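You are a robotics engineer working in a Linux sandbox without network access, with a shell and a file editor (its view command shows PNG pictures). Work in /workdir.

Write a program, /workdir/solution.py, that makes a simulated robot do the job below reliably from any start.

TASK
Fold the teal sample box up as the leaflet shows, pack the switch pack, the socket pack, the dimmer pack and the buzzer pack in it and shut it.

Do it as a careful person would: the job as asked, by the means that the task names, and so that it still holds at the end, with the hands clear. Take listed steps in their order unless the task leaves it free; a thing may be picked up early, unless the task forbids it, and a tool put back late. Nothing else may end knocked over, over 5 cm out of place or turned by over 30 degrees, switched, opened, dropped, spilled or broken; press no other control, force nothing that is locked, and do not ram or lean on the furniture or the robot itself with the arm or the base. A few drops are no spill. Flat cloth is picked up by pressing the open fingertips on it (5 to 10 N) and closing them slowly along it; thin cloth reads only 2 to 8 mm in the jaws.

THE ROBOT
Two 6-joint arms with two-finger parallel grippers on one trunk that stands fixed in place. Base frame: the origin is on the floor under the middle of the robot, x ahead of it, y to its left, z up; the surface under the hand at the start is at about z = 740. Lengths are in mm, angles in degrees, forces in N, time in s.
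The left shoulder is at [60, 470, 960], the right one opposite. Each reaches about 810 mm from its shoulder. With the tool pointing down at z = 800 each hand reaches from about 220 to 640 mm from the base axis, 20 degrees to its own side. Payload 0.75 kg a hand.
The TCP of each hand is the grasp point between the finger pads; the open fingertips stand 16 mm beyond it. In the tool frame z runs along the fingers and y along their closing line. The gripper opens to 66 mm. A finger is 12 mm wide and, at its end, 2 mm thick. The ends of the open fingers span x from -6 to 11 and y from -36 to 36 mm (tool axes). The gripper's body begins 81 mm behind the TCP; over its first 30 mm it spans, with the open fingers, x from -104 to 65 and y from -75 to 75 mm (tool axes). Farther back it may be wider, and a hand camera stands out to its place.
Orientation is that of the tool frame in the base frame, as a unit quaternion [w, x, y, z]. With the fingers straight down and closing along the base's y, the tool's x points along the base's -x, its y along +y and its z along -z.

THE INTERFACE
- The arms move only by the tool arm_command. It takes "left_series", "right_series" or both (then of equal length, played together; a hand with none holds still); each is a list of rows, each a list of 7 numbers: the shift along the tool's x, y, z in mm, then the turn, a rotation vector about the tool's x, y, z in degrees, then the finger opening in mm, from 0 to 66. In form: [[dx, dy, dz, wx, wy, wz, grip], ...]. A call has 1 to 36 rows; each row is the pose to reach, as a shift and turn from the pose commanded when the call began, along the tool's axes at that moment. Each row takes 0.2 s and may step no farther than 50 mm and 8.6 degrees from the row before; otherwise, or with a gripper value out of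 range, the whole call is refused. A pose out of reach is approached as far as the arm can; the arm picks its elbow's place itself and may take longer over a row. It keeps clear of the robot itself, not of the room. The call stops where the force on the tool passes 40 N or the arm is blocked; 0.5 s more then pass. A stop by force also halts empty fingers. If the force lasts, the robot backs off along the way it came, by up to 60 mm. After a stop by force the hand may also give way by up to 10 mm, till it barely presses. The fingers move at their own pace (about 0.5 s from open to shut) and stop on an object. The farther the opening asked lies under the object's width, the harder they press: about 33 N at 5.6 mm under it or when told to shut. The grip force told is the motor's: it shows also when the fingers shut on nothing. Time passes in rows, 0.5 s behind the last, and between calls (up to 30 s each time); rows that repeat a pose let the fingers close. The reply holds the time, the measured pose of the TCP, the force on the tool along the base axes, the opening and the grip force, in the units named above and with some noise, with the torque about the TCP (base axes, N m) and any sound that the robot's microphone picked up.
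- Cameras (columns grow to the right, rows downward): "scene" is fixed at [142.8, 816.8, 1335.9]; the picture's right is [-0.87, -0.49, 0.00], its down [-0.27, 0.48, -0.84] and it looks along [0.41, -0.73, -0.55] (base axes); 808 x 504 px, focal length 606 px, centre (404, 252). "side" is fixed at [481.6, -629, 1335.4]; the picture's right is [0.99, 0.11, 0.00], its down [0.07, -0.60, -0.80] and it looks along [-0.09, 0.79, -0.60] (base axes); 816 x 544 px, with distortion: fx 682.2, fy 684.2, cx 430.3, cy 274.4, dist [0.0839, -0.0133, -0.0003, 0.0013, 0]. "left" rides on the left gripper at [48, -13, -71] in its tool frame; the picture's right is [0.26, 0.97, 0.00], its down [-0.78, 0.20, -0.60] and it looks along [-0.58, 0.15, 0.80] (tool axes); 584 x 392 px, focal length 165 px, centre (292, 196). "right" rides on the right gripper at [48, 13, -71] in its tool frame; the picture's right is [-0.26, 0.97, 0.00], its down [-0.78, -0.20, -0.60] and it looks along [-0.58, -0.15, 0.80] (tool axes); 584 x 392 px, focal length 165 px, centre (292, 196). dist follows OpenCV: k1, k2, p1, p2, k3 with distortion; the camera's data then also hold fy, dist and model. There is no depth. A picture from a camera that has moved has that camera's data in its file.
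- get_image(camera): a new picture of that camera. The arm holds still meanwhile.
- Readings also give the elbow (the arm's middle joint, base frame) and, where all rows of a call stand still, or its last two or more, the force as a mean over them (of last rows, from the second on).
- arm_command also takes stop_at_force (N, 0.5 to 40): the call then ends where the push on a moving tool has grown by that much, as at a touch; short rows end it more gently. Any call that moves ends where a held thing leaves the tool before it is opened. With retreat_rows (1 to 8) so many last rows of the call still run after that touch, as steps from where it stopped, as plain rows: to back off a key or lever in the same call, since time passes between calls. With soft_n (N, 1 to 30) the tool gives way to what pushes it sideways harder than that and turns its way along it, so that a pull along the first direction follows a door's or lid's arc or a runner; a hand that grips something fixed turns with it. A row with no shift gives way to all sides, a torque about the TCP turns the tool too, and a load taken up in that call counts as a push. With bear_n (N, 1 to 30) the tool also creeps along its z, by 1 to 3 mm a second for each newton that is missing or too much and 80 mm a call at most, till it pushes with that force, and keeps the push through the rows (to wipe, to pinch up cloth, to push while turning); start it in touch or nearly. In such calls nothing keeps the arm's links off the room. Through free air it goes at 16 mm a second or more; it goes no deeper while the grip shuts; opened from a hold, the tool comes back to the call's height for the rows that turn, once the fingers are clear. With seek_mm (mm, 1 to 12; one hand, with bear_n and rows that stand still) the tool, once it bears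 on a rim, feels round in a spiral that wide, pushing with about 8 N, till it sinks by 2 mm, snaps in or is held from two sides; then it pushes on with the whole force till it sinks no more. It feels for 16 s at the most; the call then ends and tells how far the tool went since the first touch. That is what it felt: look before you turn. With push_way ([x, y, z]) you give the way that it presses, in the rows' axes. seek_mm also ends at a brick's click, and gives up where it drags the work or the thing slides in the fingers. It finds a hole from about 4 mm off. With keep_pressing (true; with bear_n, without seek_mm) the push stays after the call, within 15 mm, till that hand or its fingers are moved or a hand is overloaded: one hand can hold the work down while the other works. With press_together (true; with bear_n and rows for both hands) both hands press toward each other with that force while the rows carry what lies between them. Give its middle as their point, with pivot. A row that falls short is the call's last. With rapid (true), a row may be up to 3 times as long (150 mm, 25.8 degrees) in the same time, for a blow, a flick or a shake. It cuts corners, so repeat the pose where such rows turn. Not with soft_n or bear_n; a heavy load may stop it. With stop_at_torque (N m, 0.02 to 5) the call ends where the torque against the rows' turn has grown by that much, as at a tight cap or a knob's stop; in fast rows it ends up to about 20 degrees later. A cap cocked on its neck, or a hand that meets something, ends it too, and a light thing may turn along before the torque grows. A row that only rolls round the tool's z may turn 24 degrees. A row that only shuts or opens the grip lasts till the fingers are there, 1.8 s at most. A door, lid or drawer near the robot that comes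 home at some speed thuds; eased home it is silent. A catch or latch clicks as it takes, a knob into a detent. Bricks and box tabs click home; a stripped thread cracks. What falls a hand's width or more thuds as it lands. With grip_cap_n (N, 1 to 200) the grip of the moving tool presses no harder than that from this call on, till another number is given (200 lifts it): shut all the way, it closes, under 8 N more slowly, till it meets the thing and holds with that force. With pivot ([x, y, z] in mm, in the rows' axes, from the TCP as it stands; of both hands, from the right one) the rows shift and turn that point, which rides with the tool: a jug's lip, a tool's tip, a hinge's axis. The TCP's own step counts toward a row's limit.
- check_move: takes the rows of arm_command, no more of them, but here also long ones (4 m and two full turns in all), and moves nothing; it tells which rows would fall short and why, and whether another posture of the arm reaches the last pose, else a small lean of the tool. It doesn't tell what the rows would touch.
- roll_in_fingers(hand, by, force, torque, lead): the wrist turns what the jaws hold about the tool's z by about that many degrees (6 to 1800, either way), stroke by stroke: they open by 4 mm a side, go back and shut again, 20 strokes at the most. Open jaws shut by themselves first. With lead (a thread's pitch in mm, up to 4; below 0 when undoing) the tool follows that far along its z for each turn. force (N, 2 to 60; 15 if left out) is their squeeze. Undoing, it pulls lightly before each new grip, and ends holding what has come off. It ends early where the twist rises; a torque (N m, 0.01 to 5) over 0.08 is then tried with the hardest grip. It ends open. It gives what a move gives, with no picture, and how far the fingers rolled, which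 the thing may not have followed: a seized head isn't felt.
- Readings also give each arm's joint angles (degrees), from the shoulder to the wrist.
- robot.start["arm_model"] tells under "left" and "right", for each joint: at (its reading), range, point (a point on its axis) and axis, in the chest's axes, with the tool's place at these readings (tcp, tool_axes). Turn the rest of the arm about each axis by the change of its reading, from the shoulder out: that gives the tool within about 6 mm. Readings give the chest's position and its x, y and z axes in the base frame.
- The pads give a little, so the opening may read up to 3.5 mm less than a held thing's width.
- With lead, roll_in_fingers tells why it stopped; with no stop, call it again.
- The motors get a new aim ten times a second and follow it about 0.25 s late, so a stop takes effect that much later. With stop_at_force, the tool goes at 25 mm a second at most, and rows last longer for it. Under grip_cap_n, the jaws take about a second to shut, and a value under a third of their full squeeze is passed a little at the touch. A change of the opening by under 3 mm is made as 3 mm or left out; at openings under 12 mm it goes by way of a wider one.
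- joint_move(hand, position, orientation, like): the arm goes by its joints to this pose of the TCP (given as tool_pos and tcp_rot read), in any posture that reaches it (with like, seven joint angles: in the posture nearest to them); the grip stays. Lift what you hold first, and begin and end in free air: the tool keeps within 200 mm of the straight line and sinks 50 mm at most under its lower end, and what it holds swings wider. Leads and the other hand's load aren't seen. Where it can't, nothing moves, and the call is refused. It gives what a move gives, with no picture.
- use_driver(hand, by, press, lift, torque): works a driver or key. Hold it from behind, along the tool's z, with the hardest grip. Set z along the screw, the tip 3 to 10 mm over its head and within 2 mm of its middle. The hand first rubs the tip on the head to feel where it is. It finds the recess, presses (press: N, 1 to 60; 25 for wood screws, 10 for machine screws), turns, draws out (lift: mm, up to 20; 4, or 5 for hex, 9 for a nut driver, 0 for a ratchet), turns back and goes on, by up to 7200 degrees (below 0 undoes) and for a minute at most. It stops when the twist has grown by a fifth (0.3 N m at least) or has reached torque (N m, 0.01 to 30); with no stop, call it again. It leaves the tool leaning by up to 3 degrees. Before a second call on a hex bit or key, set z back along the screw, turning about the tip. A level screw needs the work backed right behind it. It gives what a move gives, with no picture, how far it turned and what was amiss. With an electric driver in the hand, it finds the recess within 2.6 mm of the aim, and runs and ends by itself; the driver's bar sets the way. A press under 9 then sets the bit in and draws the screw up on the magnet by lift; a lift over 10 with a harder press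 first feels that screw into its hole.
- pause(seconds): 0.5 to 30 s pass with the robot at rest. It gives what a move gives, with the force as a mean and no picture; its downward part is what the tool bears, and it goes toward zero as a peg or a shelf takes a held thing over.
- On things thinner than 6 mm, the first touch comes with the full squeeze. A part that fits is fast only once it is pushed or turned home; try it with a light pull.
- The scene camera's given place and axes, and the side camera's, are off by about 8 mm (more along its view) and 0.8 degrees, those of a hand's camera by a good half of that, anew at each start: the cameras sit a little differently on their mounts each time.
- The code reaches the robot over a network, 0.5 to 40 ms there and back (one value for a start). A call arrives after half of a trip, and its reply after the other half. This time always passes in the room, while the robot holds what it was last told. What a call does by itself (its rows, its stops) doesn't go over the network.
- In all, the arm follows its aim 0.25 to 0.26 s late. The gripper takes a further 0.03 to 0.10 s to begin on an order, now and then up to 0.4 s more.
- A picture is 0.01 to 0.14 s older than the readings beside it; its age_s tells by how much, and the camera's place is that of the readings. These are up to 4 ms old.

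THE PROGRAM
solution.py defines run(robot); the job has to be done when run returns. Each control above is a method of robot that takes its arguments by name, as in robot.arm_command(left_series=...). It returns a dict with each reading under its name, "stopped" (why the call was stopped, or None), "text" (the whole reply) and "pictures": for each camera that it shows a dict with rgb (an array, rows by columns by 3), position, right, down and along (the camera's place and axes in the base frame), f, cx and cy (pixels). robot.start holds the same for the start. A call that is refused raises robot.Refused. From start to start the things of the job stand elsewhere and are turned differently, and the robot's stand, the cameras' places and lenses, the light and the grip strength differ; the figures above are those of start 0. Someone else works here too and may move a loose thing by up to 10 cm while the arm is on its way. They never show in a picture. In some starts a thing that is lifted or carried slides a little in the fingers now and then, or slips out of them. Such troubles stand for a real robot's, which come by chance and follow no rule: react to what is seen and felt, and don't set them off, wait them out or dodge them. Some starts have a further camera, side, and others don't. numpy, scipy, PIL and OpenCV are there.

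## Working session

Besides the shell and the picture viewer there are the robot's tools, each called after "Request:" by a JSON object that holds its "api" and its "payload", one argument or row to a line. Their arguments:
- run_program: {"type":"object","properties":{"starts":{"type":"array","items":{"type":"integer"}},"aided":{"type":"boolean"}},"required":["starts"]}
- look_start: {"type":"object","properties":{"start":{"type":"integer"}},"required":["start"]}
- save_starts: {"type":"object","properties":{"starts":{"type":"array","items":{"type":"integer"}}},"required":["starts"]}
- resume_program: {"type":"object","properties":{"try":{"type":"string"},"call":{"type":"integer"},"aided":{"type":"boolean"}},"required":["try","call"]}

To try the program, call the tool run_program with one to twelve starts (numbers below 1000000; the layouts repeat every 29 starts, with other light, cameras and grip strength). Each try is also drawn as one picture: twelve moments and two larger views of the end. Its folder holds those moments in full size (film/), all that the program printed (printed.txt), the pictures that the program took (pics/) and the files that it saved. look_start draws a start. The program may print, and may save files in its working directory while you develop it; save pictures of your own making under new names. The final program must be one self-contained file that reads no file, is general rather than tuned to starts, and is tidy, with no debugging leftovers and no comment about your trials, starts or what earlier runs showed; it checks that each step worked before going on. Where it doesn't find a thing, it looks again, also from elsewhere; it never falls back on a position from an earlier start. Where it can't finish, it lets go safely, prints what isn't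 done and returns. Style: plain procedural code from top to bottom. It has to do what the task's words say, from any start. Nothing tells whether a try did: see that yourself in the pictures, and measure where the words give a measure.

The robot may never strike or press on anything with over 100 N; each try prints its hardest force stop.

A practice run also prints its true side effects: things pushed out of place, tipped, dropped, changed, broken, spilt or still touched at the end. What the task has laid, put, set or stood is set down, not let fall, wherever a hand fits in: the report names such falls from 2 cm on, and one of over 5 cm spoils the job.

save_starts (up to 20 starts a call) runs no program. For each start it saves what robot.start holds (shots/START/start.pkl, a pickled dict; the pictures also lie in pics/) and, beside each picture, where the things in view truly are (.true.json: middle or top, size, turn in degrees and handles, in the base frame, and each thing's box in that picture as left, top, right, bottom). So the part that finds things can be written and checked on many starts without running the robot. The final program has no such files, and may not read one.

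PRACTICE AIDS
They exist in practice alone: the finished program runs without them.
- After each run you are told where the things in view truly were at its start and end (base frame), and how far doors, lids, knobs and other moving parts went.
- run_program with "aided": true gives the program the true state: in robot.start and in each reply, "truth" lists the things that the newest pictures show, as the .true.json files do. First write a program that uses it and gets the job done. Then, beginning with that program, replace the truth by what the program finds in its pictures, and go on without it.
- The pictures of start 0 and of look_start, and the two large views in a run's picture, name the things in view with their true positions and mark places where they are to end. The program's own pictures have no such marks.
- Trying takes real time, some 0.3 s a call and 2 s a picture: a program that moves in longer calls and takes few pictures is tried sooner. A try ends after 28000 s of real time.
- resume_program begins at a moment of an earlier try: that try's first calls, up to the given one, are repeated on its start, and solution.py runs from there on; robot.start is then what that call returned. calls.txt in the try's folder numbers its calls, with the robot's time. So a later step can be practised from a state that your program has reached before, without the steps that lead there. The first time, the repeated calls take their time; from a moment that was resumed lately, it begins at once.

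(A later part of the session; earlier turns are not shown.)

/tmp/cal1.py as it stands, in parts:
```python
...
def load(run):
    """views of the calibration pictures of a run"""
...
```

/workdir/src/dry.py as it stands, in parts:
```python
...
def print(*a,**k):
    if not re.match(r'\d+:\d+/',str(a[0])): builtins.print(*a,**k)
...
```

Request:
{"api": "run_program", "payload": {
  "starts": [1126,1127,1128,1129,1130]
}}

```text
start 1126: the program ran to its end; ended at 1236 s after 789 calls; force stops 6, the hardest at 41 N; side effects: none; picture: runs/078_start1126/film.png
truly, at the start (base frame, mm): teal sample box middle [463.0, 141.0, 741.0], turned -16.0 degrees; switch pack middle [474.0, -118.0, 755.0], turned -156.0 degrees; teal sample box inside top [464.0, 143.0, 743.0], turned -16.0 degrees; socket pack middle [571.0, -191.0, 755.0], turned 66.0 degrees; dimmer pack middle [625.0, -110.0, 755.0], turned 161.0 degrees; buzzer pack middle [451.0, -264.0, 755.0], turned 24.0 degrees; teal sample box left front ear middle [332.0, 80.0, 741.0], turned to -0.0 degrees (shut 90.0, open 0.0); teal sample box left side middle [358.0, 172.0, 741.0], turned to -0.0 degrees (shut 90.0, open 0.0); teal sample box front wall middle [437.0, 51.0, 741.0], turned to -0.0 degrees (shut 90.0, open 0.0); teal sample box wall top middle [429.0, 23.0, 741.0], turned to -0.0 degrees (shut 90.0, open 0.0); teal sample box inner wall middle [421.0, -3.0, 741.0], turned to -0.0 degrees (shut 90.0, open 0.0); teal sample box left back ear middle [385.0, 262.0, 741.0], turned to 0.0 degrees (shut 90.0, open 0.0); teal sample box back wall middle [489.0, 232.0, 741.0], turned to -0.0 degrees (shut 90.0, open 0.0); teal sample box right front ear middle [541.0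, 20.0, 741.0], turned to -0.0 degrees (shut 90.0, open 0.0); teal sample box right side middle [568.0, 111.0, 741.0], turned to -0.0 degrees (shut 90.0, open 0.0); teal sample box left lid wing middle [421.0, 348.0, 741.0], turned to 0.0 degrees (shut 90.0, open 0.0)
truly, at the end (base frame, mm): teal sample box middle [433.0, 152.0, 741.0], turned 16.0 degrees; switch pack middle [401.0, 127.0, 758.0], turned -164.0 degrees; teal sample box inside top [433.0, 153.0, 743.0], turned 16.0 degrees; socket pack middle [457.0, 193.0, 758.0], turned -164.0 degrees; dimmer pack middle [388.0, 179.0, 758.0], turned -164.0 degrees; buzzer pack middle [468.0, 145.0, 758.0], turned 16.0 degrees; teal sample box left back ear middle [361.0, 199.0, 767.0], turned to 89.6 degrees (shut 90.0, open 0.0); teal sample box back wall middle [414.0, 218.0, 767.0], turned to 89.9 degrees (shut 90.0, open 0.0); teal sample box right back ear middle [469.0, 230.0, 767.0], turned to 89.6 degrees (shut 90.0, open 0.0); teal sample box lid middle [432.0, 156.0, 788.0], turned to 92.8 degrees (shut 90.0, open 0.0); teal sample box left lid wing middle [357.0, 133.0, 770.0], turned to 93.4 degrees (shut 90.0, open 0.0); teal sample box left side middle [352.0, 128.0, 767.0], turned to 89.5 degrees (shut 90.0, open 0.0); teal sample box right lid wing middle [507.0, 176.0, 770.0], turned to 97.2 degrees (shut 90.0, open 0.0); teal sample box right side middle [514.0, 175.0, 767.0], turned to 89.5 degrees (shut 90.0, open 0.0); teal sample box wall top middle [451.0, 88.0, 792.0], turned to 89.6 degrees (shut 90.0, open 0.0); teal sample box lid flap middle [449.0, 95.0, 765.0], turned to 87.4 degrees (shut 90.0, open 0.0)
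truly, parts that move: teal sample box left front ear turns from 90 (shut) to 0 (open) degrees: -0 at the start, -13.4 to 150.7 on the way, 89.6 at the end; teal sample box left side turns from 90 (shut) to 0 (open) degrees: -0 at the start, -0 to 140.5 on the way, 89.5 at the end; teal sample box front wall turns from 90 (shut) to 0 (open) degrees: -0 at the start, -7.9 to 91.2 on the way, 89.4 at the end; teal sample box wall top turns from 90 (shut) to 0 (open) degrees: -0 at the start, -0.9 to 91 on the way, 89.6 at the end; teal sample box inner wall turns from 90 (shut) to 0 (open) degrees: -0 at the start, -0 to 127.5 on the way, 89.6 at the end; teal sample box left back ear turns from 90 (shut) to 0 (open) degrees: 0 at the start, -13.4 to 154.4 on the way, 89.6 at the end; teal sample box back wall turns from 90 (shut) to 0 (open) degrees: -0 at the start, -0.9 to 90.6 on the way, 89.9 at the end; teal sample box right front ear turns from 90 (shut) to 0 (open) degrees: -0 at the start, -14.6 to 156.9 on the way, 89.6 at the end

start 1127: the program ran to its end; ended at 1146 s after 750 calls; force stops 4, the hardest at 42 N; side effects: none; picture: runs/078_start1127/film.png
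truly, at the start (base frame, mm): teal sample box middle [345.0, 157.0, 741.0], turned 48.0 degrees; switch pack middle [575.0, -242.0, 755.0], turned -52.0 degrees; teal sample box inside top [344.0, 158.0, 743.0], turned 48.0 degrees; socket pack middle [451.0, -154.0, 755.0], turned 45.0 degrees; dimmer pack middle [622.0, -74.0, 755.0], turned -81.0 degrees; buzzer pack middle [622.0, 56.0, 755.0], turned 130.0 degrees; teal sample box right side middle [418.0, 239.0, 741.0], turned to -0.0 degrees (shut 90.0, open 0.0); teal sample box front wall middle [415.0, 94.0, 741.0], turned to -0.0 degrees (shut 90.0, open 0.0); teal sample box back wall middle [275.0, 220.0, 741.0], turned to -0.0 degrees (shut 90.0, open 0.0); teal sample box right front ear middle [489.0, 175.0, 741.0], turned to -0.0 degrees (shut 90.0, open 0.0); teal sample box wall top middle [436.0, 75.0, 741.0], turned to -0.0 degrees (shut 90.0, open 0.0); teal sample box right back ear middle [348.0, 301.0, 741.0], turned to 0.0 degrees (shut 90.0, open 0.0); teal sample box left side middle [272.0, 76.0, 741.0], turned to -0.0 degrees (shut 90.0, open 0.0); teal sample box inner wall middle [457.0, 57.0, 741.0], turned to -0.0 degrees (shut 90.0, open 0.0); leaflet middle [531.0, 371.0, 873.0], turned -40.0 degrees; teal sample box left front ear middle [343.0, 13.0, 741.0], turned to -0.0 degrees (shut 90.0, open 0.0)
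truly, at the end (base frame, mm): teal sample box middle [358.0, -16.0, 741.0], turned 0.0 degrees; switch pack middle [321.0, -39.0, 758.0], turned 1.0 degrees; teal sample box inside top [358.0, -14.0, 743.0], turned 0.0 degrees; socket pack middle [394.0, -35.0, 758.0], turned -1.0 degrees; dimmer pack middle [323.0, 10.0, 758.0], turned 0.0 degrees; buzzer pack middle [689.0, 4.0, 755.0], turned 131.0 degrees; teal sample box lid flap middle [356.0, 208.0, 848.0], turned to 66.3 degrees (shut 90.0, open 0.0); teal sample box left lid wing middle [279.0, 146.0, 815.0], turned to 93.9 degrees (shut 90.0, open 0.0); teal sample box lid middle [357.0, 153.0, 797.0], turned to -1.0 degrees (shut 90.0, open 0.0); leaflet middle [531.0, 371.0, 873.0], turned -40.0 degrees; teal sample box right lid wing middle [434.0, 148.0, 815.0], turned to 96.9 degrees (shut 90.0, open 0.0); teal sample box wall top middle [359.0, -82.0, 792.0], turned to 87.4 degrees (shut 90.0, open 0.0); teal sample box left front ear middle [303.0, -82.0, 767.0], turned to 89.6 degrees (shut 90.0, open 0.0); teal sample box front wall middle [359.0, -85.0, 767.0], turned to 89.4 degrees (shut 90.0, open 0.0); teal sample box inner wall middle [359.0, -78.0, 767.0], turned to 91.8 degrees (shut 90.0, open 0.0); teal sample box right front ear middle [414.0, -81.0, 767.0], turned to 89.6 degrees (shut 90.0, open 0.0)
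truly, parts that move: teal sample box right side turns from 90 (shut) to 0 (open) degrees: -0 at the start, -0 to 142 on the way, 89 at the end; teal sample box front wall turns from 90 (shut) to 0 (open) degrees: -0 at the start, -2.8 to 90.6 on the way, 89.4 at the end; teal sample box back wall turns from 90 (shut) to 0 (open) degrees: -0 at the start, -3.1 to 90.5 on the way, 29.5 at the end; teal sample box right front ear turns from 90 (shut) to 0 (open) degrees: -0 at the start, -15.3 to 150.5 on the way, 89.6 at the end; teal sample box wall top turns from 90 (shut) to 0 (open) degrees: -0 at the start, -0.2 to 90.2 on the way, 87.4 at the end; teal sample box right back ear turns from 90 (shut) to 0 (open) degrees: 0 at the start, -15.3 to 157.6 on the way, 84.8 at the end; teal sample box left side turns from 90 (shut) to 0 (open) degrees: -0 at the start, -0 to 141.3 on the way, 89 at the end; teal sample box inner wall turns from 90 (shut) to 0 (open) degrees: -0 at the start, -0 to 121.7 on the way, 91.8 at the end
Stopped: the buzzer pack cannot be brought into the box. Not done: put the buzzer pack in; shut the lid.

start 1128: the program ran to its end; ended at 759 s after 426 calls; force stops 1, the hardest at 40 N; side effects: none; picture: runs/078_start1128/film.png
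truly, at the start (base frame, mm): teal sample box middle [510.0, 190.0, 741.0], turned -4.0 degrees; switch pack middle [366.0, -48.0, 755.0], turned 116.0 degrees; teal sample box inside top [510.0, 191.0, 743.0], turned -4.0 degrees; socket pack middle [613.0, -98.0, 755.0], turned -72.0 degrees; dimmer pack middle [457.0, -281.0, 755.0], turned 162.0 degrees; buzzer pack middle [557.0, -176.0, 755.0], turned -8.0 degrees; teal sample box left side middle [401.0, 197.0, 741.0], turned to -0.0 degrees (shut 90.0, open 0.0); teal sample box left front ear middle [395.0, 102.0, 741.0], turned to -0.0 degrees (shut 90.0, open 0.0); teal sample box left back ear middle [407.0, 290.0, 741.0], turned to 0.0 degrees (shut 90.0, open 0.0); teal sample box inner wall middle [500.0, 39.0, 741.0], turned to -0.0 degrees (shut 90.0, open 0.0); teal sample box front wall middle [504.0, 96.0, 741.0], turned to -0.0 degrees (shut 90.0, open 0.0); teal sample box wall top middle [502.0, 67.0, 741.0], turned to -0.0 degrees (shut 90.0, open 0.0); teal sample box back wall middle [516.0, 284.0, 741.0], turned to -0.0 degrees (shut 90.0, open 0.0); teal sample box left lid wing middle [423.0, 382.0, 741.0], turned to 0.0 degrees (shut 90.0, open 0.0); teal sample box lid middle [521.0, 373.0, 741.0], turned to -0.0 degrees (shut 90.0, open 0.0); teal sample box right side middle [619.0, 183.0, 741.0], turned to -0.0 degrees (shut 90.0, open 0.0)
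truly, at the end (base frame, mm): teal sample box middle [312.0, -340.0, 752.0], turned 1.0 degrees; switch pack middle [353.0, -180.0, 755.0], turned 121.0 degrees; teal sample box inside top [312.0, -338.0, 754.0], turned 1.0 degrees; socket pack middle [613.0, -98.0, 755.0], turned -72.0 degrees; dimmer pack middle [457.0, -281.0, 755.0], turned 162.0 degrees; buzzer pack middle [557.0, -176.0, 755.0], turned -8.0 degrees; teal sample box inner wall middle [315.0, -427.0, 795.0], turned to 71.8 degrees (shut 90.0, open 0.0); teal sample box left back ear middle [250.0, -279.0, 792.0], turned to 85.1 degrees (shut 90.0, open 0.0); teal sample box right back ear middle [370.0, -277.0, 791.0], turned to 87.6 degrees (shut 90.0, open 0.0); teal sample box left side middle [224.0, -346.0, 777.0], turned to 80.6 degrees (shut 90.0, open 0.0); teal sample box right side middle [400.0, -342.0, 777.0], turned to 82.7 degrees (shut 90.0, open 0.0); teal sample box wall top middle [315.0, -447.0, 778.0], turned to 33.1 degrees (shut 90.0, open 0.0); teal sample box left front ear middle [255.0, -413.0, 771.0], turned to 84.8 degrees (shut 90.0, open 0.0); teal sample box right front ear middle [372.0, -410.0, 770.0], turned to 85.1 degrees (shut 90.0, open 0.0); teal sample box back wall middle [310.0, -247.0, 767.0], turned to -0.1 degrees (shut 90.0, open 0.0); teal sample box front wall middle [315.0, -427.0, 758.0], turned to 49.8 degrees (shut 90.0, open 0.0)
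truly, parts that move: teal sample box left side turns from 90 (shut) to 0 (open) degrees: -0 at the start, -0 to 140.4 on the way, 80.6 at the end; teal sample box left front ear turns from 90 (shut) to 0 (open) degrees: -0 at the start, -11 to 155.6 on the way, 84.8 at the end; teal sample box left back ear turns from 90 (shut) to 0 (open) degrees: 0 at the start, -11 to 159.1 on the way, 85.1 at the end; teal sample box inner wall turns from 90 (shut) to 0 (open) degrees: -0 at the start, -0 to 123.2 on the way, 71.8 at the end; teal sample box front wall turns from 90 (shut) to 0 (open) degrees: -0 at the start, -5.7 to 90.7 on the way, 49.8 at the end; teal sample box wall top turns from 90 (shut) to 0 (open) degrees: -0 at the start, -0.4 to 60.4 on the way, 33.1 at the end; teal sample box back wall turns from 90 (shut) to 0 (open) degrees: -0 at the start, -0.7 to 1.6 on the way, -0.1 at the end; teal sample box left lid wing turns from 90 (shut) to 0 (open) degrees: 0 at the start, 0 to 0.1 on the way, 0.1 at the end
Stopped: the left hand is blocked. Not done: roll the front wall over; fold the back wall up; fold the lid's wings and flap; put the switch pack in; put the socket pack in; put the dimmer pack in; put the buzzer pack in; shut the lid.

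start 1129: the program ran to its end; ended at 1300 s after 842 calls; force stops 3, the hardest at 48 N; side effects: none; picture: runs/078_start1129/film.png
truly, at the start (base frame, mm): teal sample box middle [370.0, 164.0, 741.0], turned 18.0 degrees; switch pack middle [425.0, -81.0, 755.0], turned 42.0 degrees; teal sample box inside top [370.0, 166.0, 743.0], turned 18.0 degrees; socket pack middle [598.0, -223.0, 755.0], turned 87.0 degrees; dimmer pack middle [492.0, -241.0, 755.0], turned -111.0 degrees; buzzer pack middle [524.0, -49.0, 755.0], turned -86.0 degrees; teal sample box left side middle [266.0, 131.0, 741.0], turned to -0.0 degrees (shut 90.0, open 0.0); teal sample box left front ear middle [295.0, 40.0, 741.0], turned to -0.0 degrees (shut 90.0, open 0.0); teal sample box left back ear middle [238.0, 220.0, 741.0], turned to 0.0 degrees (shut 90.0, open 0.0); teal sample box front wall middle [399.0, 74.0, 741.0], turned to -0.0 degrees (shut 90.0, open 0.0); teal sample box back wall middle [342.0, 254.0, 741.0], turned to -0.0 degrees (shut 90.0, open 0.0); teal sample box wall top middle [407.0, 47.0, 741.0], turned to -0.0 degrees (shut 90.0, open 0.0); teal sample box inner wall middle [416.0, 20.0, 741.0], turned to -0.0 degrees (shut 90.0, open 0.0); teal sample box left lid wing middle [220.0, 312.0, 741.0], turned to 0.0 degrees (shut 90.0, open 0.0); teal sample box lid middle [315.0, 339.0, 741.0], turned to -0.0 degrees (shut 90.0, open 0.0); teal sample box right side middle [474.0, 197.0, 741.0], turned to -0.0 degrees (shut 90.0, open 0.0)
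truly, at the end (base frame, mm): teal sample box middle [449.0, 134.0, 741.0], turned 16.0 degrees; switch pack middle [414.0, 109.0, 758.0], turned 16.0 degrees; teal sample box inside top [448.0, 135.0, 743.0], turned 16.0 degrees; socket pack middle [472.0, 178.0, 758.0], turned -164.0 degrees; dimmer pack middle [407.0, 155.0, 758.0], turned 16.0 degrees; buzzer pack middle [487.0, 126.0, 758.0], turned -164.0 degrees; teal sample box left back ear middle [377.0, 181.0, 767.0], turned to 89.6 degrees (shut 90.0, open 0.0); teal sample box back wall middle [430.0, 200.0, 767.0], turned to 89.9 degrees (shut 90.0, open 0.0); teal sample box right back ear middle [485.0, 213.0, 767.0], turned to 89.6 degrees (shut 90.0, open 0.0); teal sample box lid middle [447.0, 139.0, 789.0], turned to 92.4 degrees (shut 90.0, open 0.0); teal sample box left lid wing middle [373.0, 115.0, 770.0], turned to 95.1 degrees (shut 90.0, open 0.0); teal sample box left side middle [368.0, 110.0, 767.0], turned to 89.5 degrees (shut 90.0, open 0.0); teal sample box right lid wing middle [522.0, 158.0, 770.0], turned to 96.5 degrees (shut 90.0, open 0.0); teal sample box right side middle [530.0, 157.0, 767.0], turned to 89.4 degrees (shut 90.0, open 0.0); teal sample box wall top middle [467.0, 70.0, 792.0], turned to 88.2 degrees (shut 90.0, open 0.0); teal sample box left front ear middle [414.0, 55.0, 767.0], turned to 89.6 degrees (shut 90.0, open 0.0)
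truly, parts that move: teal sample box left side turns from 90 (shut) to 0 (open) degrees: -0 at the start, -0 to 140.7 on the way, 89.5 at the end; teal sample box left front ear turns from 90 (shut) to 0 (open) degrees: -0 at the start, -11.7 to 149.3 on the way, 89.6 at the end; teal sample box left back ear turns from 90 (shut) to 0 (open) degrees: 0 at the start, -11.7 to 154.4 on the way, 89.6 at the end; teal sample box front wall turns from 90 (shut) to 0 (open) degrees: -0 at the start, -8.8 to 90.6 on the way, 89.4 at the end; teal sample box back wall turns from 90 (shut) to 0 (open) degrees: -0 at the start, -6.6 to 90.6 on the way, 89.9 at the end; teal sample box wall top turns from 90 (shut) to 0 (open) degrees: -0 at the start, -0.6 to 90.5 on the way, 88.2 at the end; teal sample box inner wall turns from 90 (shut) to 0 (open) degrees: -0 at the start, -0 to 125.3 on the way, 91 at the end; teal sample box left lid wing turns from 90 (shut) to 0 (open) degrees: 0 at the start, 0 to 172 on the way, 95.1 at the end

start 1130: the program ran to its end; ended at 863 s after 536 calls; force stops 3, the hardest at 43 N; side effects: none; picture: runs/078_start1130/film.png
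truly, at the start (base frame, mm): teal sample box middle [268.0, 348.0, 741.0], turned 33.0 degrees; switch pack middle [439.0, -90.0, 755.0], turned 27.0 degrees; teal sample box inside top [267.0, 350.0, 743.0], turned 33.0 degrees; socket pack middle [281.0, 77.0, 755.0], turned 102.0 degrees; dimmer pack middle [451.0, 100.0, 755.0], turned -33.0 degrees; buzzer pack middle [533.0, 56.0, 755.0], turned -78.0 degrees; leaflet middle [454.0, 534.0, 873.0], turned -53.0 degrees; teal sample box right front ear middle [412.0, 329.0, 741.0], turned to -0.0 degrees (shut 90.0, open 0.0); teal sample box right side middle [360.0, 408.0, 741.0], turned to -0.0 degrees (shut 90.0, open 0.0); teal sample box front wall middle [320.0, 269.0, 741.0], turned to -0.0 degrees (shut 90.0, open 0.0); teal sample box right back ear middle [308.0, 486.0, 741.0], turned to 0.0 degrees (shut 90.0, open 0.0); teal sample box wall top middle [336.0, 246.0, 741.0], turned to -0.0 degrees (shut 90.0, open 0.0); teal sample box inner wall middle [351.0, 222.0, 741.0], turned to -0.0 degrees (shut 90.0, open 0.0); marker pen middle [706.0, 352.0, 749.0], turned 39.0 degrees; teal sample box back wall middle [216.0, 427.0, 741.0], turned to -0.0 degrees (shut 90.0, open 0.0); teal sample box right lid wing middle [248.0, 558.0, 741.0], turned to 0.0 degrees (shut 90.0, open 0.0)
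truly, at the end (base frame, mm): teal sample box middle [360.0, 11.0, 742.0], turned 4.0 degrees; switch pack middle [525.0, -58.0, 755.0], turned 30.0 degrees; teal sample box inside top [360.0, 13.0, 743.0], turned 4.0 degrees; socket pack middle [599.0, 145.0, 755.0], turned -151.0 degrees; dimmer pack middle [647.0, 71.0, 755.0], turned -29.0 degrees; buzzer pack middle [575.0, 47.0, 755.0], turned -60.0 degrees; teal sample box lid flap middle [343.0, 278.0, 742.0], turned to 0.4 degrees (shut 90.0, open 0.0); leaflet middle [454.0, 534.0, 873.0], turned -53.0 degrees; teal sample box lid middle [348.0, 194.0, 742.0], turned to 0.0 degrees (shut 90.0, open 0.0); teal sample box left lid wing middle [250.0, 191.0, 742.0], turned to 0.1 degrees (shut 90.0, open 0.0); teal sample box right lid wing middle [446.0, 203.0, 742.0], turned to 0.1 degrees (shut 90.0, open 0.0); teal sample box back wall middle [354.0, 105.0, 741.0], turned to -0.0 degrees (shut 90.0, open 0.0); teal sample box left back ear middle [300.0, 74.0, 767.0], turned to 88.7 degrees (shut 90.0, open 0.0); teal sample box wall top middle [365.0, -55.0, 792.0], turned to 85.2 degrees (shut 90.0, open 0.0); teal sample box right back ear middle [412.0, 81.0, 767.0], turned to 88.2 degrees (shut 90.0, open 0.0); teal sample box left front ear middle [310.0, -58.0, 767.0], turned to 89.6 degrees (shut 90.0, open 0.0)
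truly, parts that move: teal sample box right front ear turns from 90 (shut) to 0 (open) degrees: -0 at the start, -16 to 157 on the way, 89.6 at the end; teal sample box right side turns from 90 (shut) to 0 (open) degrees: -0 at the start, -0 to 142.3 on the way, 89.1 at the end; teal sample box front wall turns from 90 (shut) to 0 (open) degrees: -0 at the start, -8.6 to 90.7 on the way, 89.4 at the end; teal sample box right back ear turns from 90 (shut) to 0 (open) degrees: 0 at the start, -16 to 155.6 on the way, 88.2 at the end; teal sample box wall top turns from 90 (shut) to 0 (open) degrees: -0 at the start, -0.1 to 86.5 on the way, 85.2 at the end; teal sample box inner wall turns from 90 (shut) to 0 (open) degrees: -0 at the start, -0 to 127.7 on the way, 93.9 at the end; teal sample box back wall turns from 90 (shut) to 0 (open) degrees: -0 at the start, -1.4 to 2.4 on the way, -0 at the end; teal sample box right lid wing turns from 90 (shut) to 0 (open) degrees: 0 at the start, 0 to 0.1 on the way, 0.1 at the end
Stopped: the left hand is blocked. Not done: roll the front wall over; fold the back wall up; fold the lid's wings and flap; put the switch pack in; put the socket pack in; put the dimmer pack in; put the buzzer pack in; shut the lid.
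```

```bash
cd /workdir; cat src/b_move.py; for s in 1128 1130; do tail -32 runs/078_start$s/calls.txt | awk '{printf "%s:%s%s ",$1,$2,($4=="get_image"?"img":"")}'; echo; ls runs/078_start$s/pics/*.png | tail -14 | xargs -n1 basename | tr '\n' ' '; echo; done
```

```text
# ---------------------------------------------------------------- moving

GIVE = 0.0573 / np.radians([200, 220, 220, 60, 100, 20])  # degrees that each joint yields to a load


def slack_at(q):
    """From how far to how far friction and the arm's weight leave each joint off its command."""
    shoulder = 0.86 + 1.1 * sin(q[1] + 11) + 0.83 * sin(q[1] + q[2])
    return np.array([[-.14, .1, -.1, -.17, -.27, -.22], [.14, shoulder, .8, .17, .27, .22]])


def joints_at(hand, q, p, R, doubt):
    """Joint angles near q, by about this doubt, that bring the tool to a pose."""
    p0, R0 = forward(hand, q)
    weights = 1 / np.repeat([0.12, 0.06], 3)
    J, miss = jacobian(hand, q) * weights[:, None], np.r_[p - p0, log_rot(R @ R0.T)]
    return q + np.linalg.solve(J.T @ J + np.eye(6) / doubt ** 2, J.T @ (miss * weights))


def joint_reading(reply, hand):
    """The joint angles, made finer with the tool's pose that was read beside them."""
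    R = Rotation.from_quat(np.roll(reply[hand + "_tcp_rot"], -1)).as_matrix()
    return joints_at(hand, np.delete(reply[hand + "_joint angles"], 2), reply[hand + "_tool_pos"], R, 0.035)


def rest_at(hand, q, sagged=True):
    S[hand].update(read=q, at=q, wanted=q, command=q - sagged * slack_at(q).mean(0), load=0, push=None)


def wanted(hand):
    """The pose that the hand was last sent to."""
    return *forward(hand, S[hand]["wanted"] + S[hand]["offset"]), S[hand]["opening"]


def measured(hand):
    return *forward(hand, S[hand]["read"] + S[hand]["offset"]), S["reply"][hand + "_width"]


def tip_of(pose, finger=0):
    return pose[0] + pose[1] @ (TIP + finger * pose[2] / 2 * EY)


def reaches(hand, pose):
    """Whether an arm gets to a pose with enough to spare that it can still push there."""
    q, stretch, _ = inverse(hand, *pose[:2])
    q = q - S[hand]["offset"]
    bend = least_bend(np.array([S[hand]["wanted"], q]))
    return stretch < 603 and np.minimum(q - JOINT_LOW, JOINT_HIGH - q).min() > 1.5 and bend > 3


def in_steps(hand, poses, step, turn):
    p, R, _ = wanted(hand)
    path = []
    for p1, R1, opening in poses:
        swing = log_rot(R.T @ R1)
        count = max(1, int(np.ceil(max(norm(p1 - p) / step, norm(swing) / turn) - 1e-6)))
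        path += [(p + (p1 - p) * k, R @ exp_rot(swing * k), opening) for k in np.arange(1, count + 1) / count]
        p, R = p1, R1
    return path


def rows_for(hand, path, push):
    """The rows that make the soft arm follow a path and push with a force, and the state that they end in."""
    arm = S[hand]
    p0, R0 = forward(hand, arm["command"])
    q, slack = arm["at"], np.clip(arm["at"] - arm["command"] + arm["load"], *slack_at(arm["at"]))
    rows, load = [], np.zeros(6)
    for p, R, opening in path:
        goal = np.clip(inverse(hand, p, R)[0] - arm["offset"], JOINT_LOW, JOINT_HIGH)
        low, high = slack_at(goal)
        slack, q = np.clip(slack - 12 * (goal - q) * (high - low), low, high), goal
        if push is not None:
            load = jacobian(hand, q, TIP)[:3].T @ push * GIVE
            slack = np.clip(slack - 4 * load * (high - low), low, high)
        command = np.clip(q - slack + load, JOINT_LOW + 0.2, JOINT_HIGH - 0.2)
        p, R = forward(hand, command)
        rows.append([*((p - p0) @ R0), *log_rot(R0.T @ R), float(np.clip(opening, 0, 66))])
    return np.array(rows), dict(wanted=q, at=q, command=command, load=load, push=push, opening=rows[-1][6])


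def go(hand, poses, push=None, hold=0, step=22, turn=5.5, touching=False, carrying=False, **options):
    """Move a hand through poses of the base frame. False if it falls short or, when carrying, the load slips."""
    path = in_steps(hand, poses, step, turn)
    path += path[-1:] * hold
    arm, calls = S[hand], 0
    while path and calls < 12:
        rows, end = rows_for(hand, path[:30], push)
        jumps = np.diff(np.vstack([np.zeros(7), rows]), axis=0)
        parts = np.ceil(np.maximum(norm(jumps[:, :3]) / 46, norm(jumps[:, 3:6]) / 8.2) + 1e-9).astype(int)
        if parts.sum() > 36 and len(rows) > 1:
            count = max(1, (parts.cumsum() <= 36).sum())
            (rows, end), jumps, parts = rows_for(hand, path[:count], push), jumps[:count], parts[:count]
        series = [(row - jump * k / n * np.r_[np.ones(6), 0]).tolist()
                  for row, jump, n in zip(rows, jumps, parts) for k in range(n)[::-1]]
        reply = S["reply"] = S["robot"].arm_command(**{hand + "_series": series}, **options)
        S["clicks"] += len(re.findall(r"click", " ".join(re.findall(r"heard:.*", reply["text"]))))
        stop, calls, before = reply["stopped"] or "", calls + 1, arm["read"]
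        for either in HANDS:
            S[either]["read"] = joint_reading(reply, either)
        if not stop and "out of reach" in reply["text"]:
            rest_at(hand, arm["read"])
            arm.update(command=arm["command"] + end["load"], load=end["load"], opening=end["opening"])
            return False
        if stop:
            reset, other, pressing = "measured one" in stop, wanted(OTHER[hand]), S[OTHER[hand]]["push"]
            for either in HANDS if reset else [hand]:
                rest_at(either, S[either]["read"], sagged=not reset)
            row = int(re.search(r"row (\d+)|$", stop)[1] or 1)
            arm["opening"] = series[min(row, len(series)) - 1][6]
            if reset and pressing is not None:
                go(OTHER[hand], [other], push=pressing)
            if carrying or "left the tool" not in stop:
                return False
            path = path[min((parts.cumsum() < row).sum(), len(path) - 1):]
            continue
        arm.update(end)
        if push is None and not touching:
            q, slack, (low, high) = arm["read"], end["wanted"] - end["command"], slack_at(end["wanted"])
            dragged = ((slack <= low + 1e-6) | (slack >= high - 1e-6)) & (np.abs(q - before) > 0.2)
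            miss = q - end["wanted"]
            learnt = end["command"] + 0.7 * miss.clip(-.5, .5) + miss - miss.clip(-1.2, 1.2)
            arm.update(at=q, command=np.where(dragged, learnt, q - np.clip(q - end["command"], low, high)))
        path = path[len(rows):]
    return not path


def settle(hand, within=0.8):
    """Repeat the last pose till the fingertips are there."""
    for _ in range(3):
        if norm(tip_of(measured(hand)) - tip_of(wanted(hand))) < within:
            break
        go(hand, [wanted(hand)])


def bear(hand, poses, most):
    """Take the fingertips down through poses against a load of at most so much. Gives the load; None if they stick."""
    push = -2 * EZ
    for pose in poses:
        for _ in range(5):
            go(hand, [pose], push=push, step=6)
            miss, J = tip_of(wanted(hand)) - tip_of(measured(hand)), jacobian(hand, S[hand]["read"], TIP)[:3]
            push = np.clip(push + 0.7 * np.linalg.solve(J * GIVE @ J.T, miss), [-5, -5, -most], [5, 5, 0])
            if miss[2] > -4.5:
                break
        else:
            return None
    return push


def width(hand):
    return S["reply"][hand + "_width"]


395:711.2 396:712.4 397:714.1 398:715.4 399:716.3 400:717.6 401:718.7 402:720.0 403:721.1 404:723.7 405:724.9 406:726.1 407:732.8 408:733.8 409:734.5 410:735.9 411:736.6 412:737.6 413:738.3 414:739.3 415:740.0 416:741.0 417:741.8 418:742.7 419:743.5 420:744.4 421:745.2 422:746.1 423:746.9 424:748.4 425:753.8 426:759.2 
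318_left.png 323_left.png 335_left.png 345_left.png 359_left.png 373_left.png 383_left.png 387_right.png 401_left.png 408_left.png 410_left.png 414_right.png 422_right.png 430_right.png 
505:826.5 506:827.2 507:828.0 508:829.1 509:830.0 510:830.9 511:831.8 512:833.1 513:834.5 514:836.5 515:837.6 516:838.5 517:839.7 518:840.7 519:841.4 520:842.2 521:843.0 522:843.8 523:844.5 524:845.4 525:846.1 526:847.0 527:847.7 528:848.6 529:849.3 530:850.2 531:850.9 532:851.8 533:852.5 534:854.4 535:858.1 536:862.6 
412_left.png 420_left.png 422_left.png 431_left.png 439_left.png 445_right.png 455_right.png 468_right.png 484_right.png 498_right.png 500_left.png 506_right.png 517_right.png 527_right.png 
```

View /workdir/runs/078_start1128/film.png

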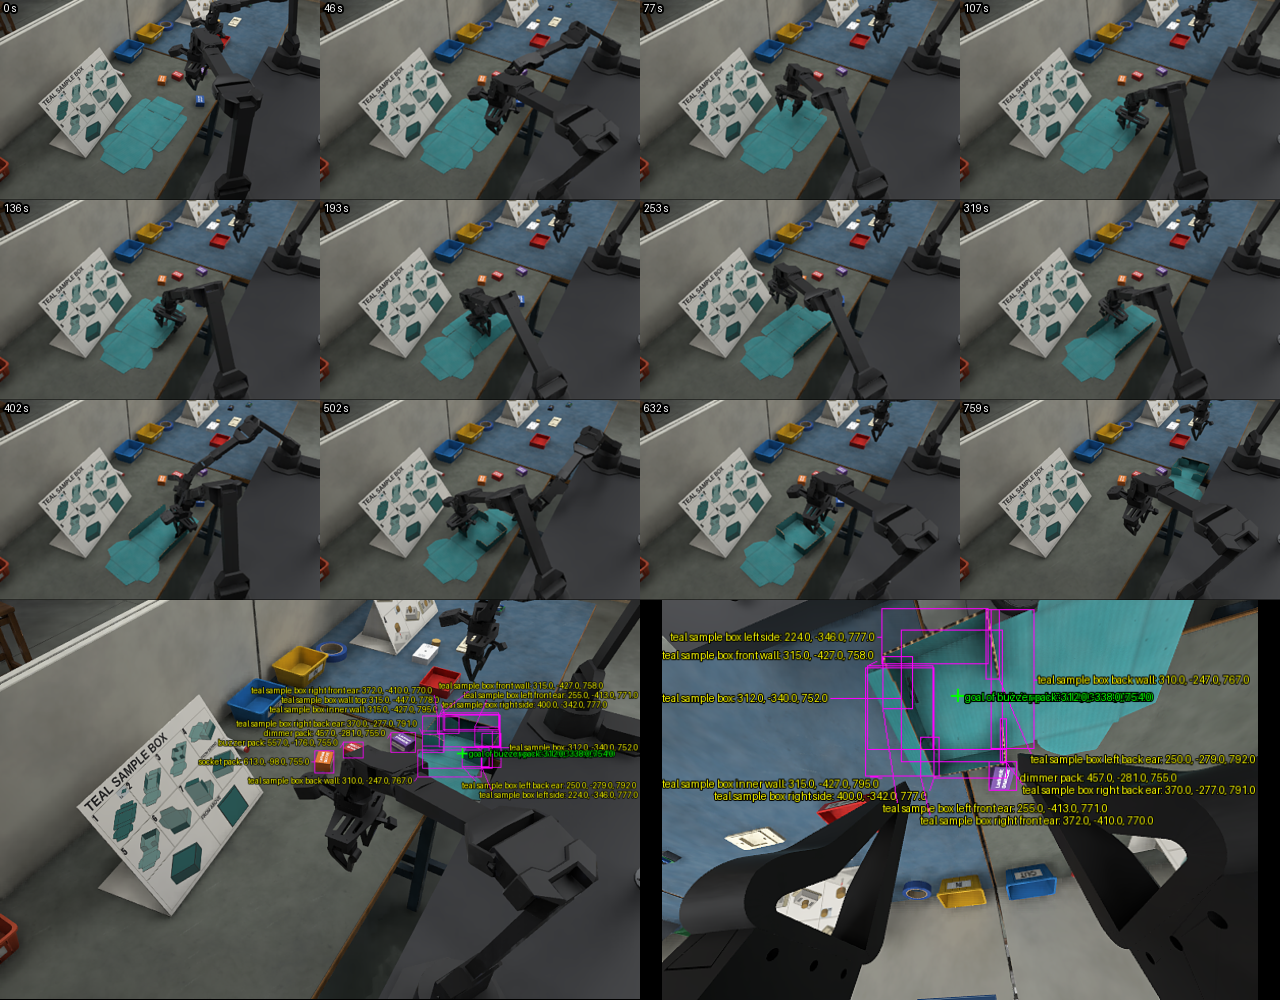

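View /workdir/runs/078_start1130/film.png

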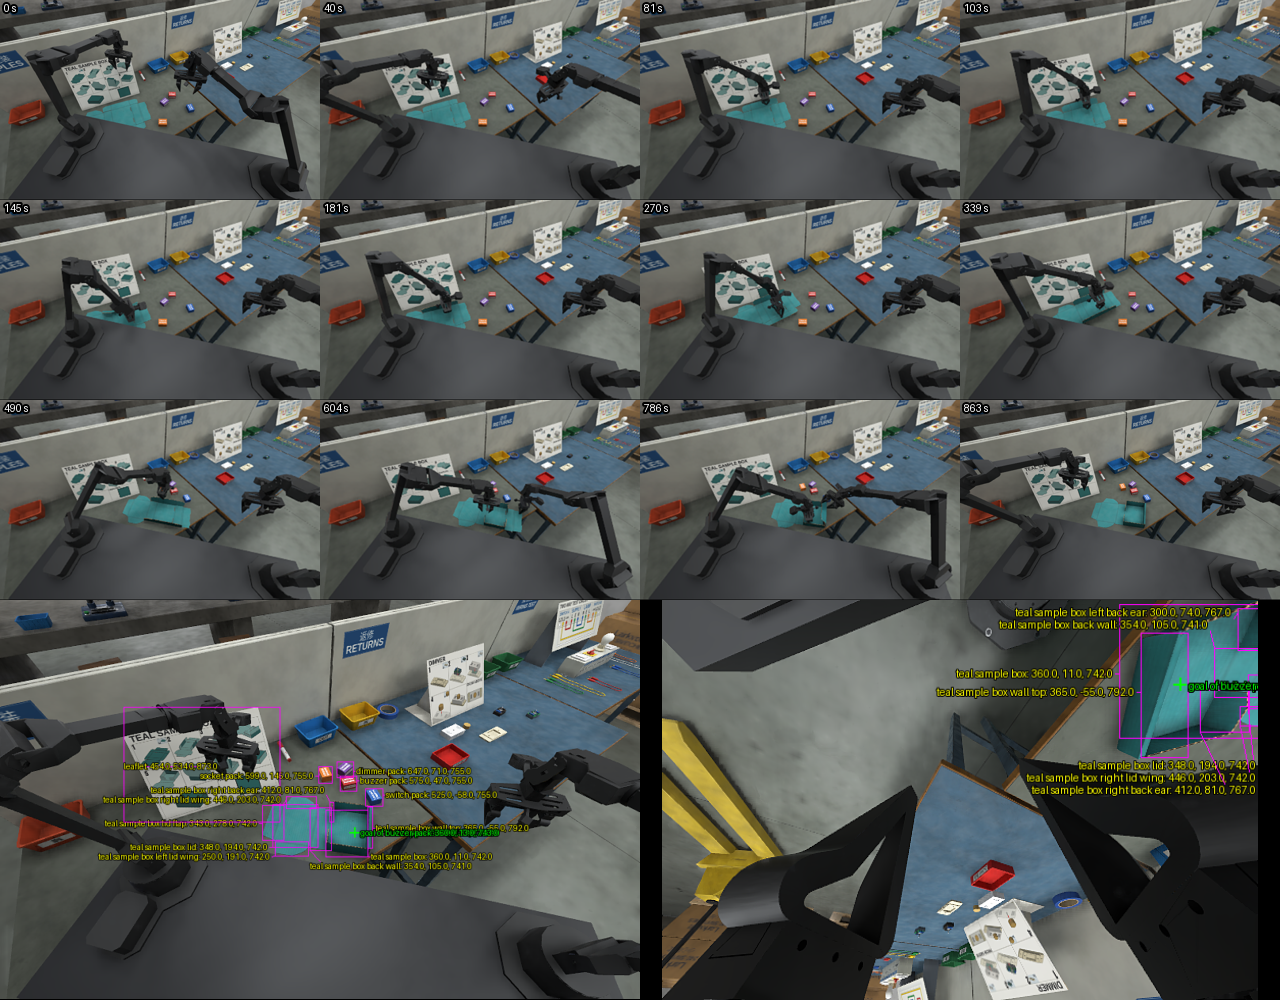

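```bash
cd /workdir/src; sed -n 344,485p g_skill.py; sed -n 462,498p e_plan.py; sed -n 54,60p e_plan.py; tail -62 ../runs/078_start1128/calls.txt | head -36 | awk '{printf "%s:%s%s ",$1,$2,($4=="get_image"?"img":"")}'; echo;  tail -62 ../runs/078_start1130/calls.txt | head -36 | awk '{printf "%s:%s%s ",$1,$2,($4=="get_image"?"img":"")}'
```

```text
def lift_front(hand, way):
    """Get the outer fingertip under the root of the inner wall, and crease the front wall by lifting that."""
    inward, poses = rot(2, S["box"][2]) @ EY, [on_box(lift_pose(way, *point)) for point in LIFT]
    go(hand, [shifted(poses[0], 55 * EZ), poses[0]], grip_cap_n=30)
    settle(hand, 1.2)
    go(hand, poses[1:2], touching=True)
    go(hand, poses[1:2], push=4 * inward, hold=1)
    go(hand, poses[2:5], push=5 * inward + 1.5 * EZ, step=5)
    go(hand, poses[5:], push=2 * inward, step=10, hold=1)
    go(hand, [on_box(lift_pose(way, *point)) for point in ((-88, 41), (-105, 37), (-128, 34), (-132, 90))], step=10)


def roll_over(hand, way):
    """Stand the front wall up, and take the inner wall over the ears and down inside. The push it takes, or None."""
    go(hand, [on_box(roll_pose(way, *row)) for row in STAND_UP[:2]], grip_cap_n=30)
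    settle(hand, 1.5)
    go(hand, [on_box(roll_pose(way, *row)) for row in STAND_UP[2:]], touching=True, step=12)
    for attempt in range(3):
        down = [on_box(shifted(roll_pose(way, *row), -2 * attempt * EY)) for row in ROLL_DOWN]
        push = bear(hand, down, 11 + 3 * attempt)
        if push is not None:
            return push
        go(hand, [shifted(down[0], 8 * EZ)], touching=True)
    return None


def squeeze_shut(hand, way, push):
    """Squeeze the inner wall to the front wall till its tabs stand over their slots. Whether they do."""
    for height in (28, 23, 18):
        go(hand, [on_box(front_pose(way, -65.5, height, 0))], push=push - 2 * EZ, hold=9, grip_cap_n=200)
        if width(hand) < 9.8:
            return width(hand) > 5
        go(hand, [on_box(front_pose(way, -63.5, height - 5, 0, width(hand) + 4))], push=push - 3 * EZ, hold=2)
    return False


def press_top(hand, top, forces):
    """Press on the top of the rolled wall. False if the fingertips go down beside it."""
    go(hand, [top], step=4, touching=True)
    for force in forces:
        if tip_of(measured(hand))[2] < TABLE + 45 or not go(hand, [top], push=-force * EZ, hold=1):
            break
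    return tip_of(measured(hand))[2] > TABLE + 45


def seat_tabs(hand, way):
    """While one hand holds the rolled wall together, the other presses on its top till the tabs click home."""
    other, helper = OTHER[hand], best_way("seat", S["box"], (), -3, (hand, way))
    if helper is None:
        return
    go(hand, [measured(hand)[:2] + (0,)], push=-11 * EZ, grip_cap_n=15)
    let_up()
    S["holding"] = hand, way
    S["angles"].update(ROLLED, **{"wall top": 60, "inner wall": 120})
    travel(other, on_box(seat_pose(helper[4], 30)))
    for aside in (0, -4, 4, -8, 8):
        aside += unplaced(tip_of(measured(hand)), S["box"])[1] + 66
        above, top = (on_box(seat_pose(helper[4], height, aside)) for height in (8, -3))
        go(other, [above])
        settle(other, 1.2)
        on_top = press_top(other, top, (7, 14, 21))
        if on_top:
            held = measured(hand)[:2]
            for force in (10, 6):
                go(hand, [held + (0,)], hold=3, touching=True, grip_cap_n=force)
            go(hand, [held + (opening,) for opening in (12, 12, 12, 16, 16)], touching=True)
            go(other, [top], push=-20 * EZ, hold=2)
        go(other, [shifted(above, 3 * EZ)])
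        if on_top or S["clicks"]:
            break
    go(other, [shifted(above, 30 * EZ), shifted(above, 30 * EZ - 50 * above[1][:, 2])])
    if free_path(other, REST[other])[1] > -8:
        rest(other)
    S["holding"] = None


def roll_front():
    """Stand the front wall up, roll the inner wall over the ears and seat its tabs."""
    for _ in range(9):
        if S["angles"]["front wall"] < 8:
            fold_panel("inner wall")
        hand, way, helper = plan_for("roll")
        make_way(hand, press_pose(helper))
        if not hold_down(OTHER[hand], helper, lambda height: press_pose(helper, height), 16):
            continue
        if not come_to(hand, lift_pose(way, -168, 85)):
            continue
        if S["angles"]["front wall"] < 25:
            lift_front(hand, way)
            see_box(hand, {"front wall": 8}, [{"front wall": angle} for angle in (0, 28, 44)])
            continue
        S["clicks"] = 0
        push = roll_over(hand, way)
        if push is not None and squeeze_shut(hand, way, push):
            seat_tabs(hand, way)
        p, R, _ = measured(hand)
        go(hand, [(p, R, S[hand]["opening"])], touching=True)
        go(hand, [(p + height * EZ, R, 56) for height in (0, 0, 0, 0, 0, 40, 75)])
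        if S["clicks"]:
            S["angles"].update(ROLLED)
        see_box(hand, guesses=[ROLLED] + [{**dict.fromkeys(SIDES, 81), **dict(zip(FRONT, angles))} for angles in (
            (52, 32, 70), (50, 10, 58), (15, 5, 65)) if not S["clicks"]])
        if S["clicks"] and S["angles"]["front wall"] > 80:
            S["angles"].update(ROLLED)
            S.update(locked=tuple(ROLLED), pinches=3)
            S["shunned"].update(way for way in choices(EARS[0])[1][0] if way[0][1] < 100)
            return
    raise GiveUp("the front wall's tabs do not click home")


def press_tabs(hand, way, aside=0):
    """Press the front wall's tabs home with one hand. Whether it bore on the wall's top."""
    rest(OTHER[hand])
    if not come_to(hand, seat_pose(way, 40)):
        return False
    go(hand, [on_box(seat_pose(way, 8, aside))])
    settle(hand, 1.2)
    pressed = press_top(hand, on_box(seat_pose(way, -3, aside)), (7, 14, 20, 25))
    go(hand, [on_box(seat_pose(way, height, aside)) for height in (10, 50)])
    S["pinches"] *= not pressed
    return pressed


def mind_tabs():
    """Each pinch on the front wall eases its tabs: after a few, press them home if a hand can where the box is."""
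    way = S["locked"] and S["pinches"] >= 3 and S["angles"]["floor"] < 5 and best_way("press", S["box"], S["packs"])
    if way:
        press_tabs(*way[2:4])


def press_tabs_home():
    """Press the front wall's tabs home, or roll the wall again if it has opened."""
    for aside in (0, 0, -4, 4):
        hand, way, _ = plan_for("press")
        if press_tabs(hand, way, aside):
            return
    S["locked"] = ()
    see_box(hand, guesses=[{}, SPRUNG])
    if S["angles"]["front wall"] < 80:
        roll_front()


    return max(found, key=lambda f: f[0])[1:] if found else None


def path_room(hand, q, opening):
    """The least gap to all things and to the other arm at each of these postures."""
    p, R = forward(hand, q)
    opening, cargo = np.broadcast_to(opening, len(q)), S[hand]["cargo"]
    balls = np.concatenate([arm_balls(hand, p, R, opening), p[:, None] + cargo @ np.swapaxes(R, 1, 2)], 1)
    points, other = balls.reshape(-1, 3), arm_balls(OTHER[hand], *wanted(OTHER[hand]))
    gap = np.min([gaps_between(points, card_now()).min(1) - 3, (gaps_between(points, other) - RADII).min(1) + 4,
                  points[:, 2] - TABLE, *(pack_distance(points, name) for name in S["packs"])], 0)
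    gap = gap.reshape(balls.shape[:2]) - np.r_[RADII, np.full(len(cargo), 3)]
    other = balls_as_read(OTHER[hand], *wanted(OTHER[hand]))
    guard = (gaps_between(balls_as_read(hand, p, R, opening).reshape(-1, 3), other) - RADII).min(1).reshape(len(q), -1)
    return np.min([gap.min(1), (guard - RADII).min(1) + 6, room(hand, p, R, opening, ())[0]], 0)


def free_path(hand, goal):
    """The poses of a way by the joints to the goal, and by how much it keeps clear; it may be tight at its ends."""
    start, found = wanted(hand), []
    rises = [(0, 0), np.maximum((goal[0][2] - start[0][2]) * np.array([1, -1]), 0), (35, 35), (75, 75), (130, 130)]
    for rise, vias in itertools.product(rises, ([], [REST[hand]])):
        stops = [start, shifted(start, rise[0] * EZ), *vias, shifted(goal, rise[1] * EZ), goal]
        q = inverse(hand, *stacked(stops)[:2])[0].clip(JOINT_LOW, JOINT_HIGH)
        counts = np.ceil((np.abs(np.diff(q, axis=0)) / [4, 4, 4, 7, 7, 7]).max(1)).astype(int)
        q = np.concatenate([q[:1]] + [np.linspace(a, b, n + 1)[1:] for a, b, n in zip(q, q[1:], counts)])
        fine = np.concatenate([np.linspace(q[:-1], q[1:], 4)[:3].swapaxes(0, 1).reshape(-1, 6), q[-1:]])
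        opening = np.where(np.arange(len(q)) < len(q) - 3, min(start[2], goal[2]), goal[2])
        space, p = path_room(hand, fine, np.repeat(opening, 3)[2:]), forward(hand, fine)[0]
        needed = np.minimum(10, np.minimum(*(space[k] - 2 + 0.1 * norm(p - p[k]) for k in (0, -1))))
        margin = min((space - needed).min(), 0)
        found.append((margin - len(q) / 50, margin, list(zip(*forward(hand, q), opening))[1:] or [goal]))
        if margin == 0 and not vias:
            break
    return max(found, key=lambda f: f[0])[:0:-1]




def balls_as_read(hand, p, R, opening):
    """The balls of an arm where the robot reads it to be: these are what it keeps apart by itself."""
    return arm_balls(hand, *forward(hand, inverse(hand, p, R)[0] - S[hand]["offset"]), opening)


365:668.4 366:668.5img 367:669.8 368:669.8img 369:671.2 370:672.0 371:674.6 372:674.6img 373:676.3 374:677.0 375:678.0 376:679.5 377:681.5 378:683.8 379:687.0 380:687.0img 381:689.9 382:690.7 383:691.7 384:692.7 385:694.6 386:697.0 387:700.1 388:700.2img 389:702.9 390:703.7 391:706.3 392:707.3 393:708.8 394:710.4 395:711.2 396:712.4 397:714.1 398:715.4 399:716.3 400:717.6 
475:783.6 476:786.0 477:789.1 478:789.1img 479:792.1 480:792.8 481:795.3 482:796.2 483:797.2 484:799.3 485:800.5 486:801.2 487:802.0 488:802.7 489:803.4 490:804.1 491:806.2 492:807.7 493:809.5 494:810.9 495:812.3 496:813.1 497:814.4 498:816.9 499:818.1 500:819.9 501:822.5 502:823.5 503:824.9 504:825.8 505:826.5 506:827.2 507:828.0 508:829.1 509:830.0 510:830.9 
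```

```bash
cd /workdir; python3 - <<'E'
import glob,cv2,numpy as np,json
rows=[]
for s in (1128,1130):
    F=sorted(glob.glob(f'/workdir/runs/078_start{s}/pics/*.png'))[-5:]
    T=[]
    for f in F:
        p=cv2.resize(cv2.imread(f),(384,258));cv2.putText(p,f'{s} '+f.split('/')[-1][:-4],(5,20),0,.6,(255,255,255),2);T.append(p)
        j=json.load(open(f[:-4]+'.json'));print(s,f[-13:],{k:j[k] for k in j if k in('position','time_s','call')})
    rows.append(np.hstack(T))
cv2.imwrite('/workdir/tmp/a.png',np.vstack(rows))
E
grep -c get_image runs/078_start1128/calls.txt; grep get_image runs/078_start1128/calls.txt | tail -5;  grep get_image runs/078_start1130/calls.txt | tail -5
```

```text
1128 /408_left.png {'position': [334.1, 16.7, 917.1]}
1128 /410_left.png {'position': [398.0, 38.5, 912.3]}
1128 414_right.png {'position': [364.8, -136.1, 911.0]}
1128 422_right.png {'position': [370.9, -98.5, 917.0]}
1128 430_right.png {'position': [373.9, -98.4, 917.6]}
1130 498_right.png {'position': [398.8, -134.5, 916.2]}
1130 /500_left.png {'position': [344.6, -4.3, 920.5]}
1130 506_right.png {'position': [352.9, -187.8, 912.0]}
1130 517_right.png {'position': [354.7, -148.7, 918.0]}
1130 527_right.png {'position': [369.9, -142.5, 917.3]}
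54
366 668.5 s get_image
368 669.8 s get_image
372 674.6 s get_image
380 687.0 s get_image
388 700.2 s get_image
450 746.6 s get_image
452 751.4 s get_image
458 762.2 s get_image
469 775.8 s get_image
478 789.1 s get_image
```

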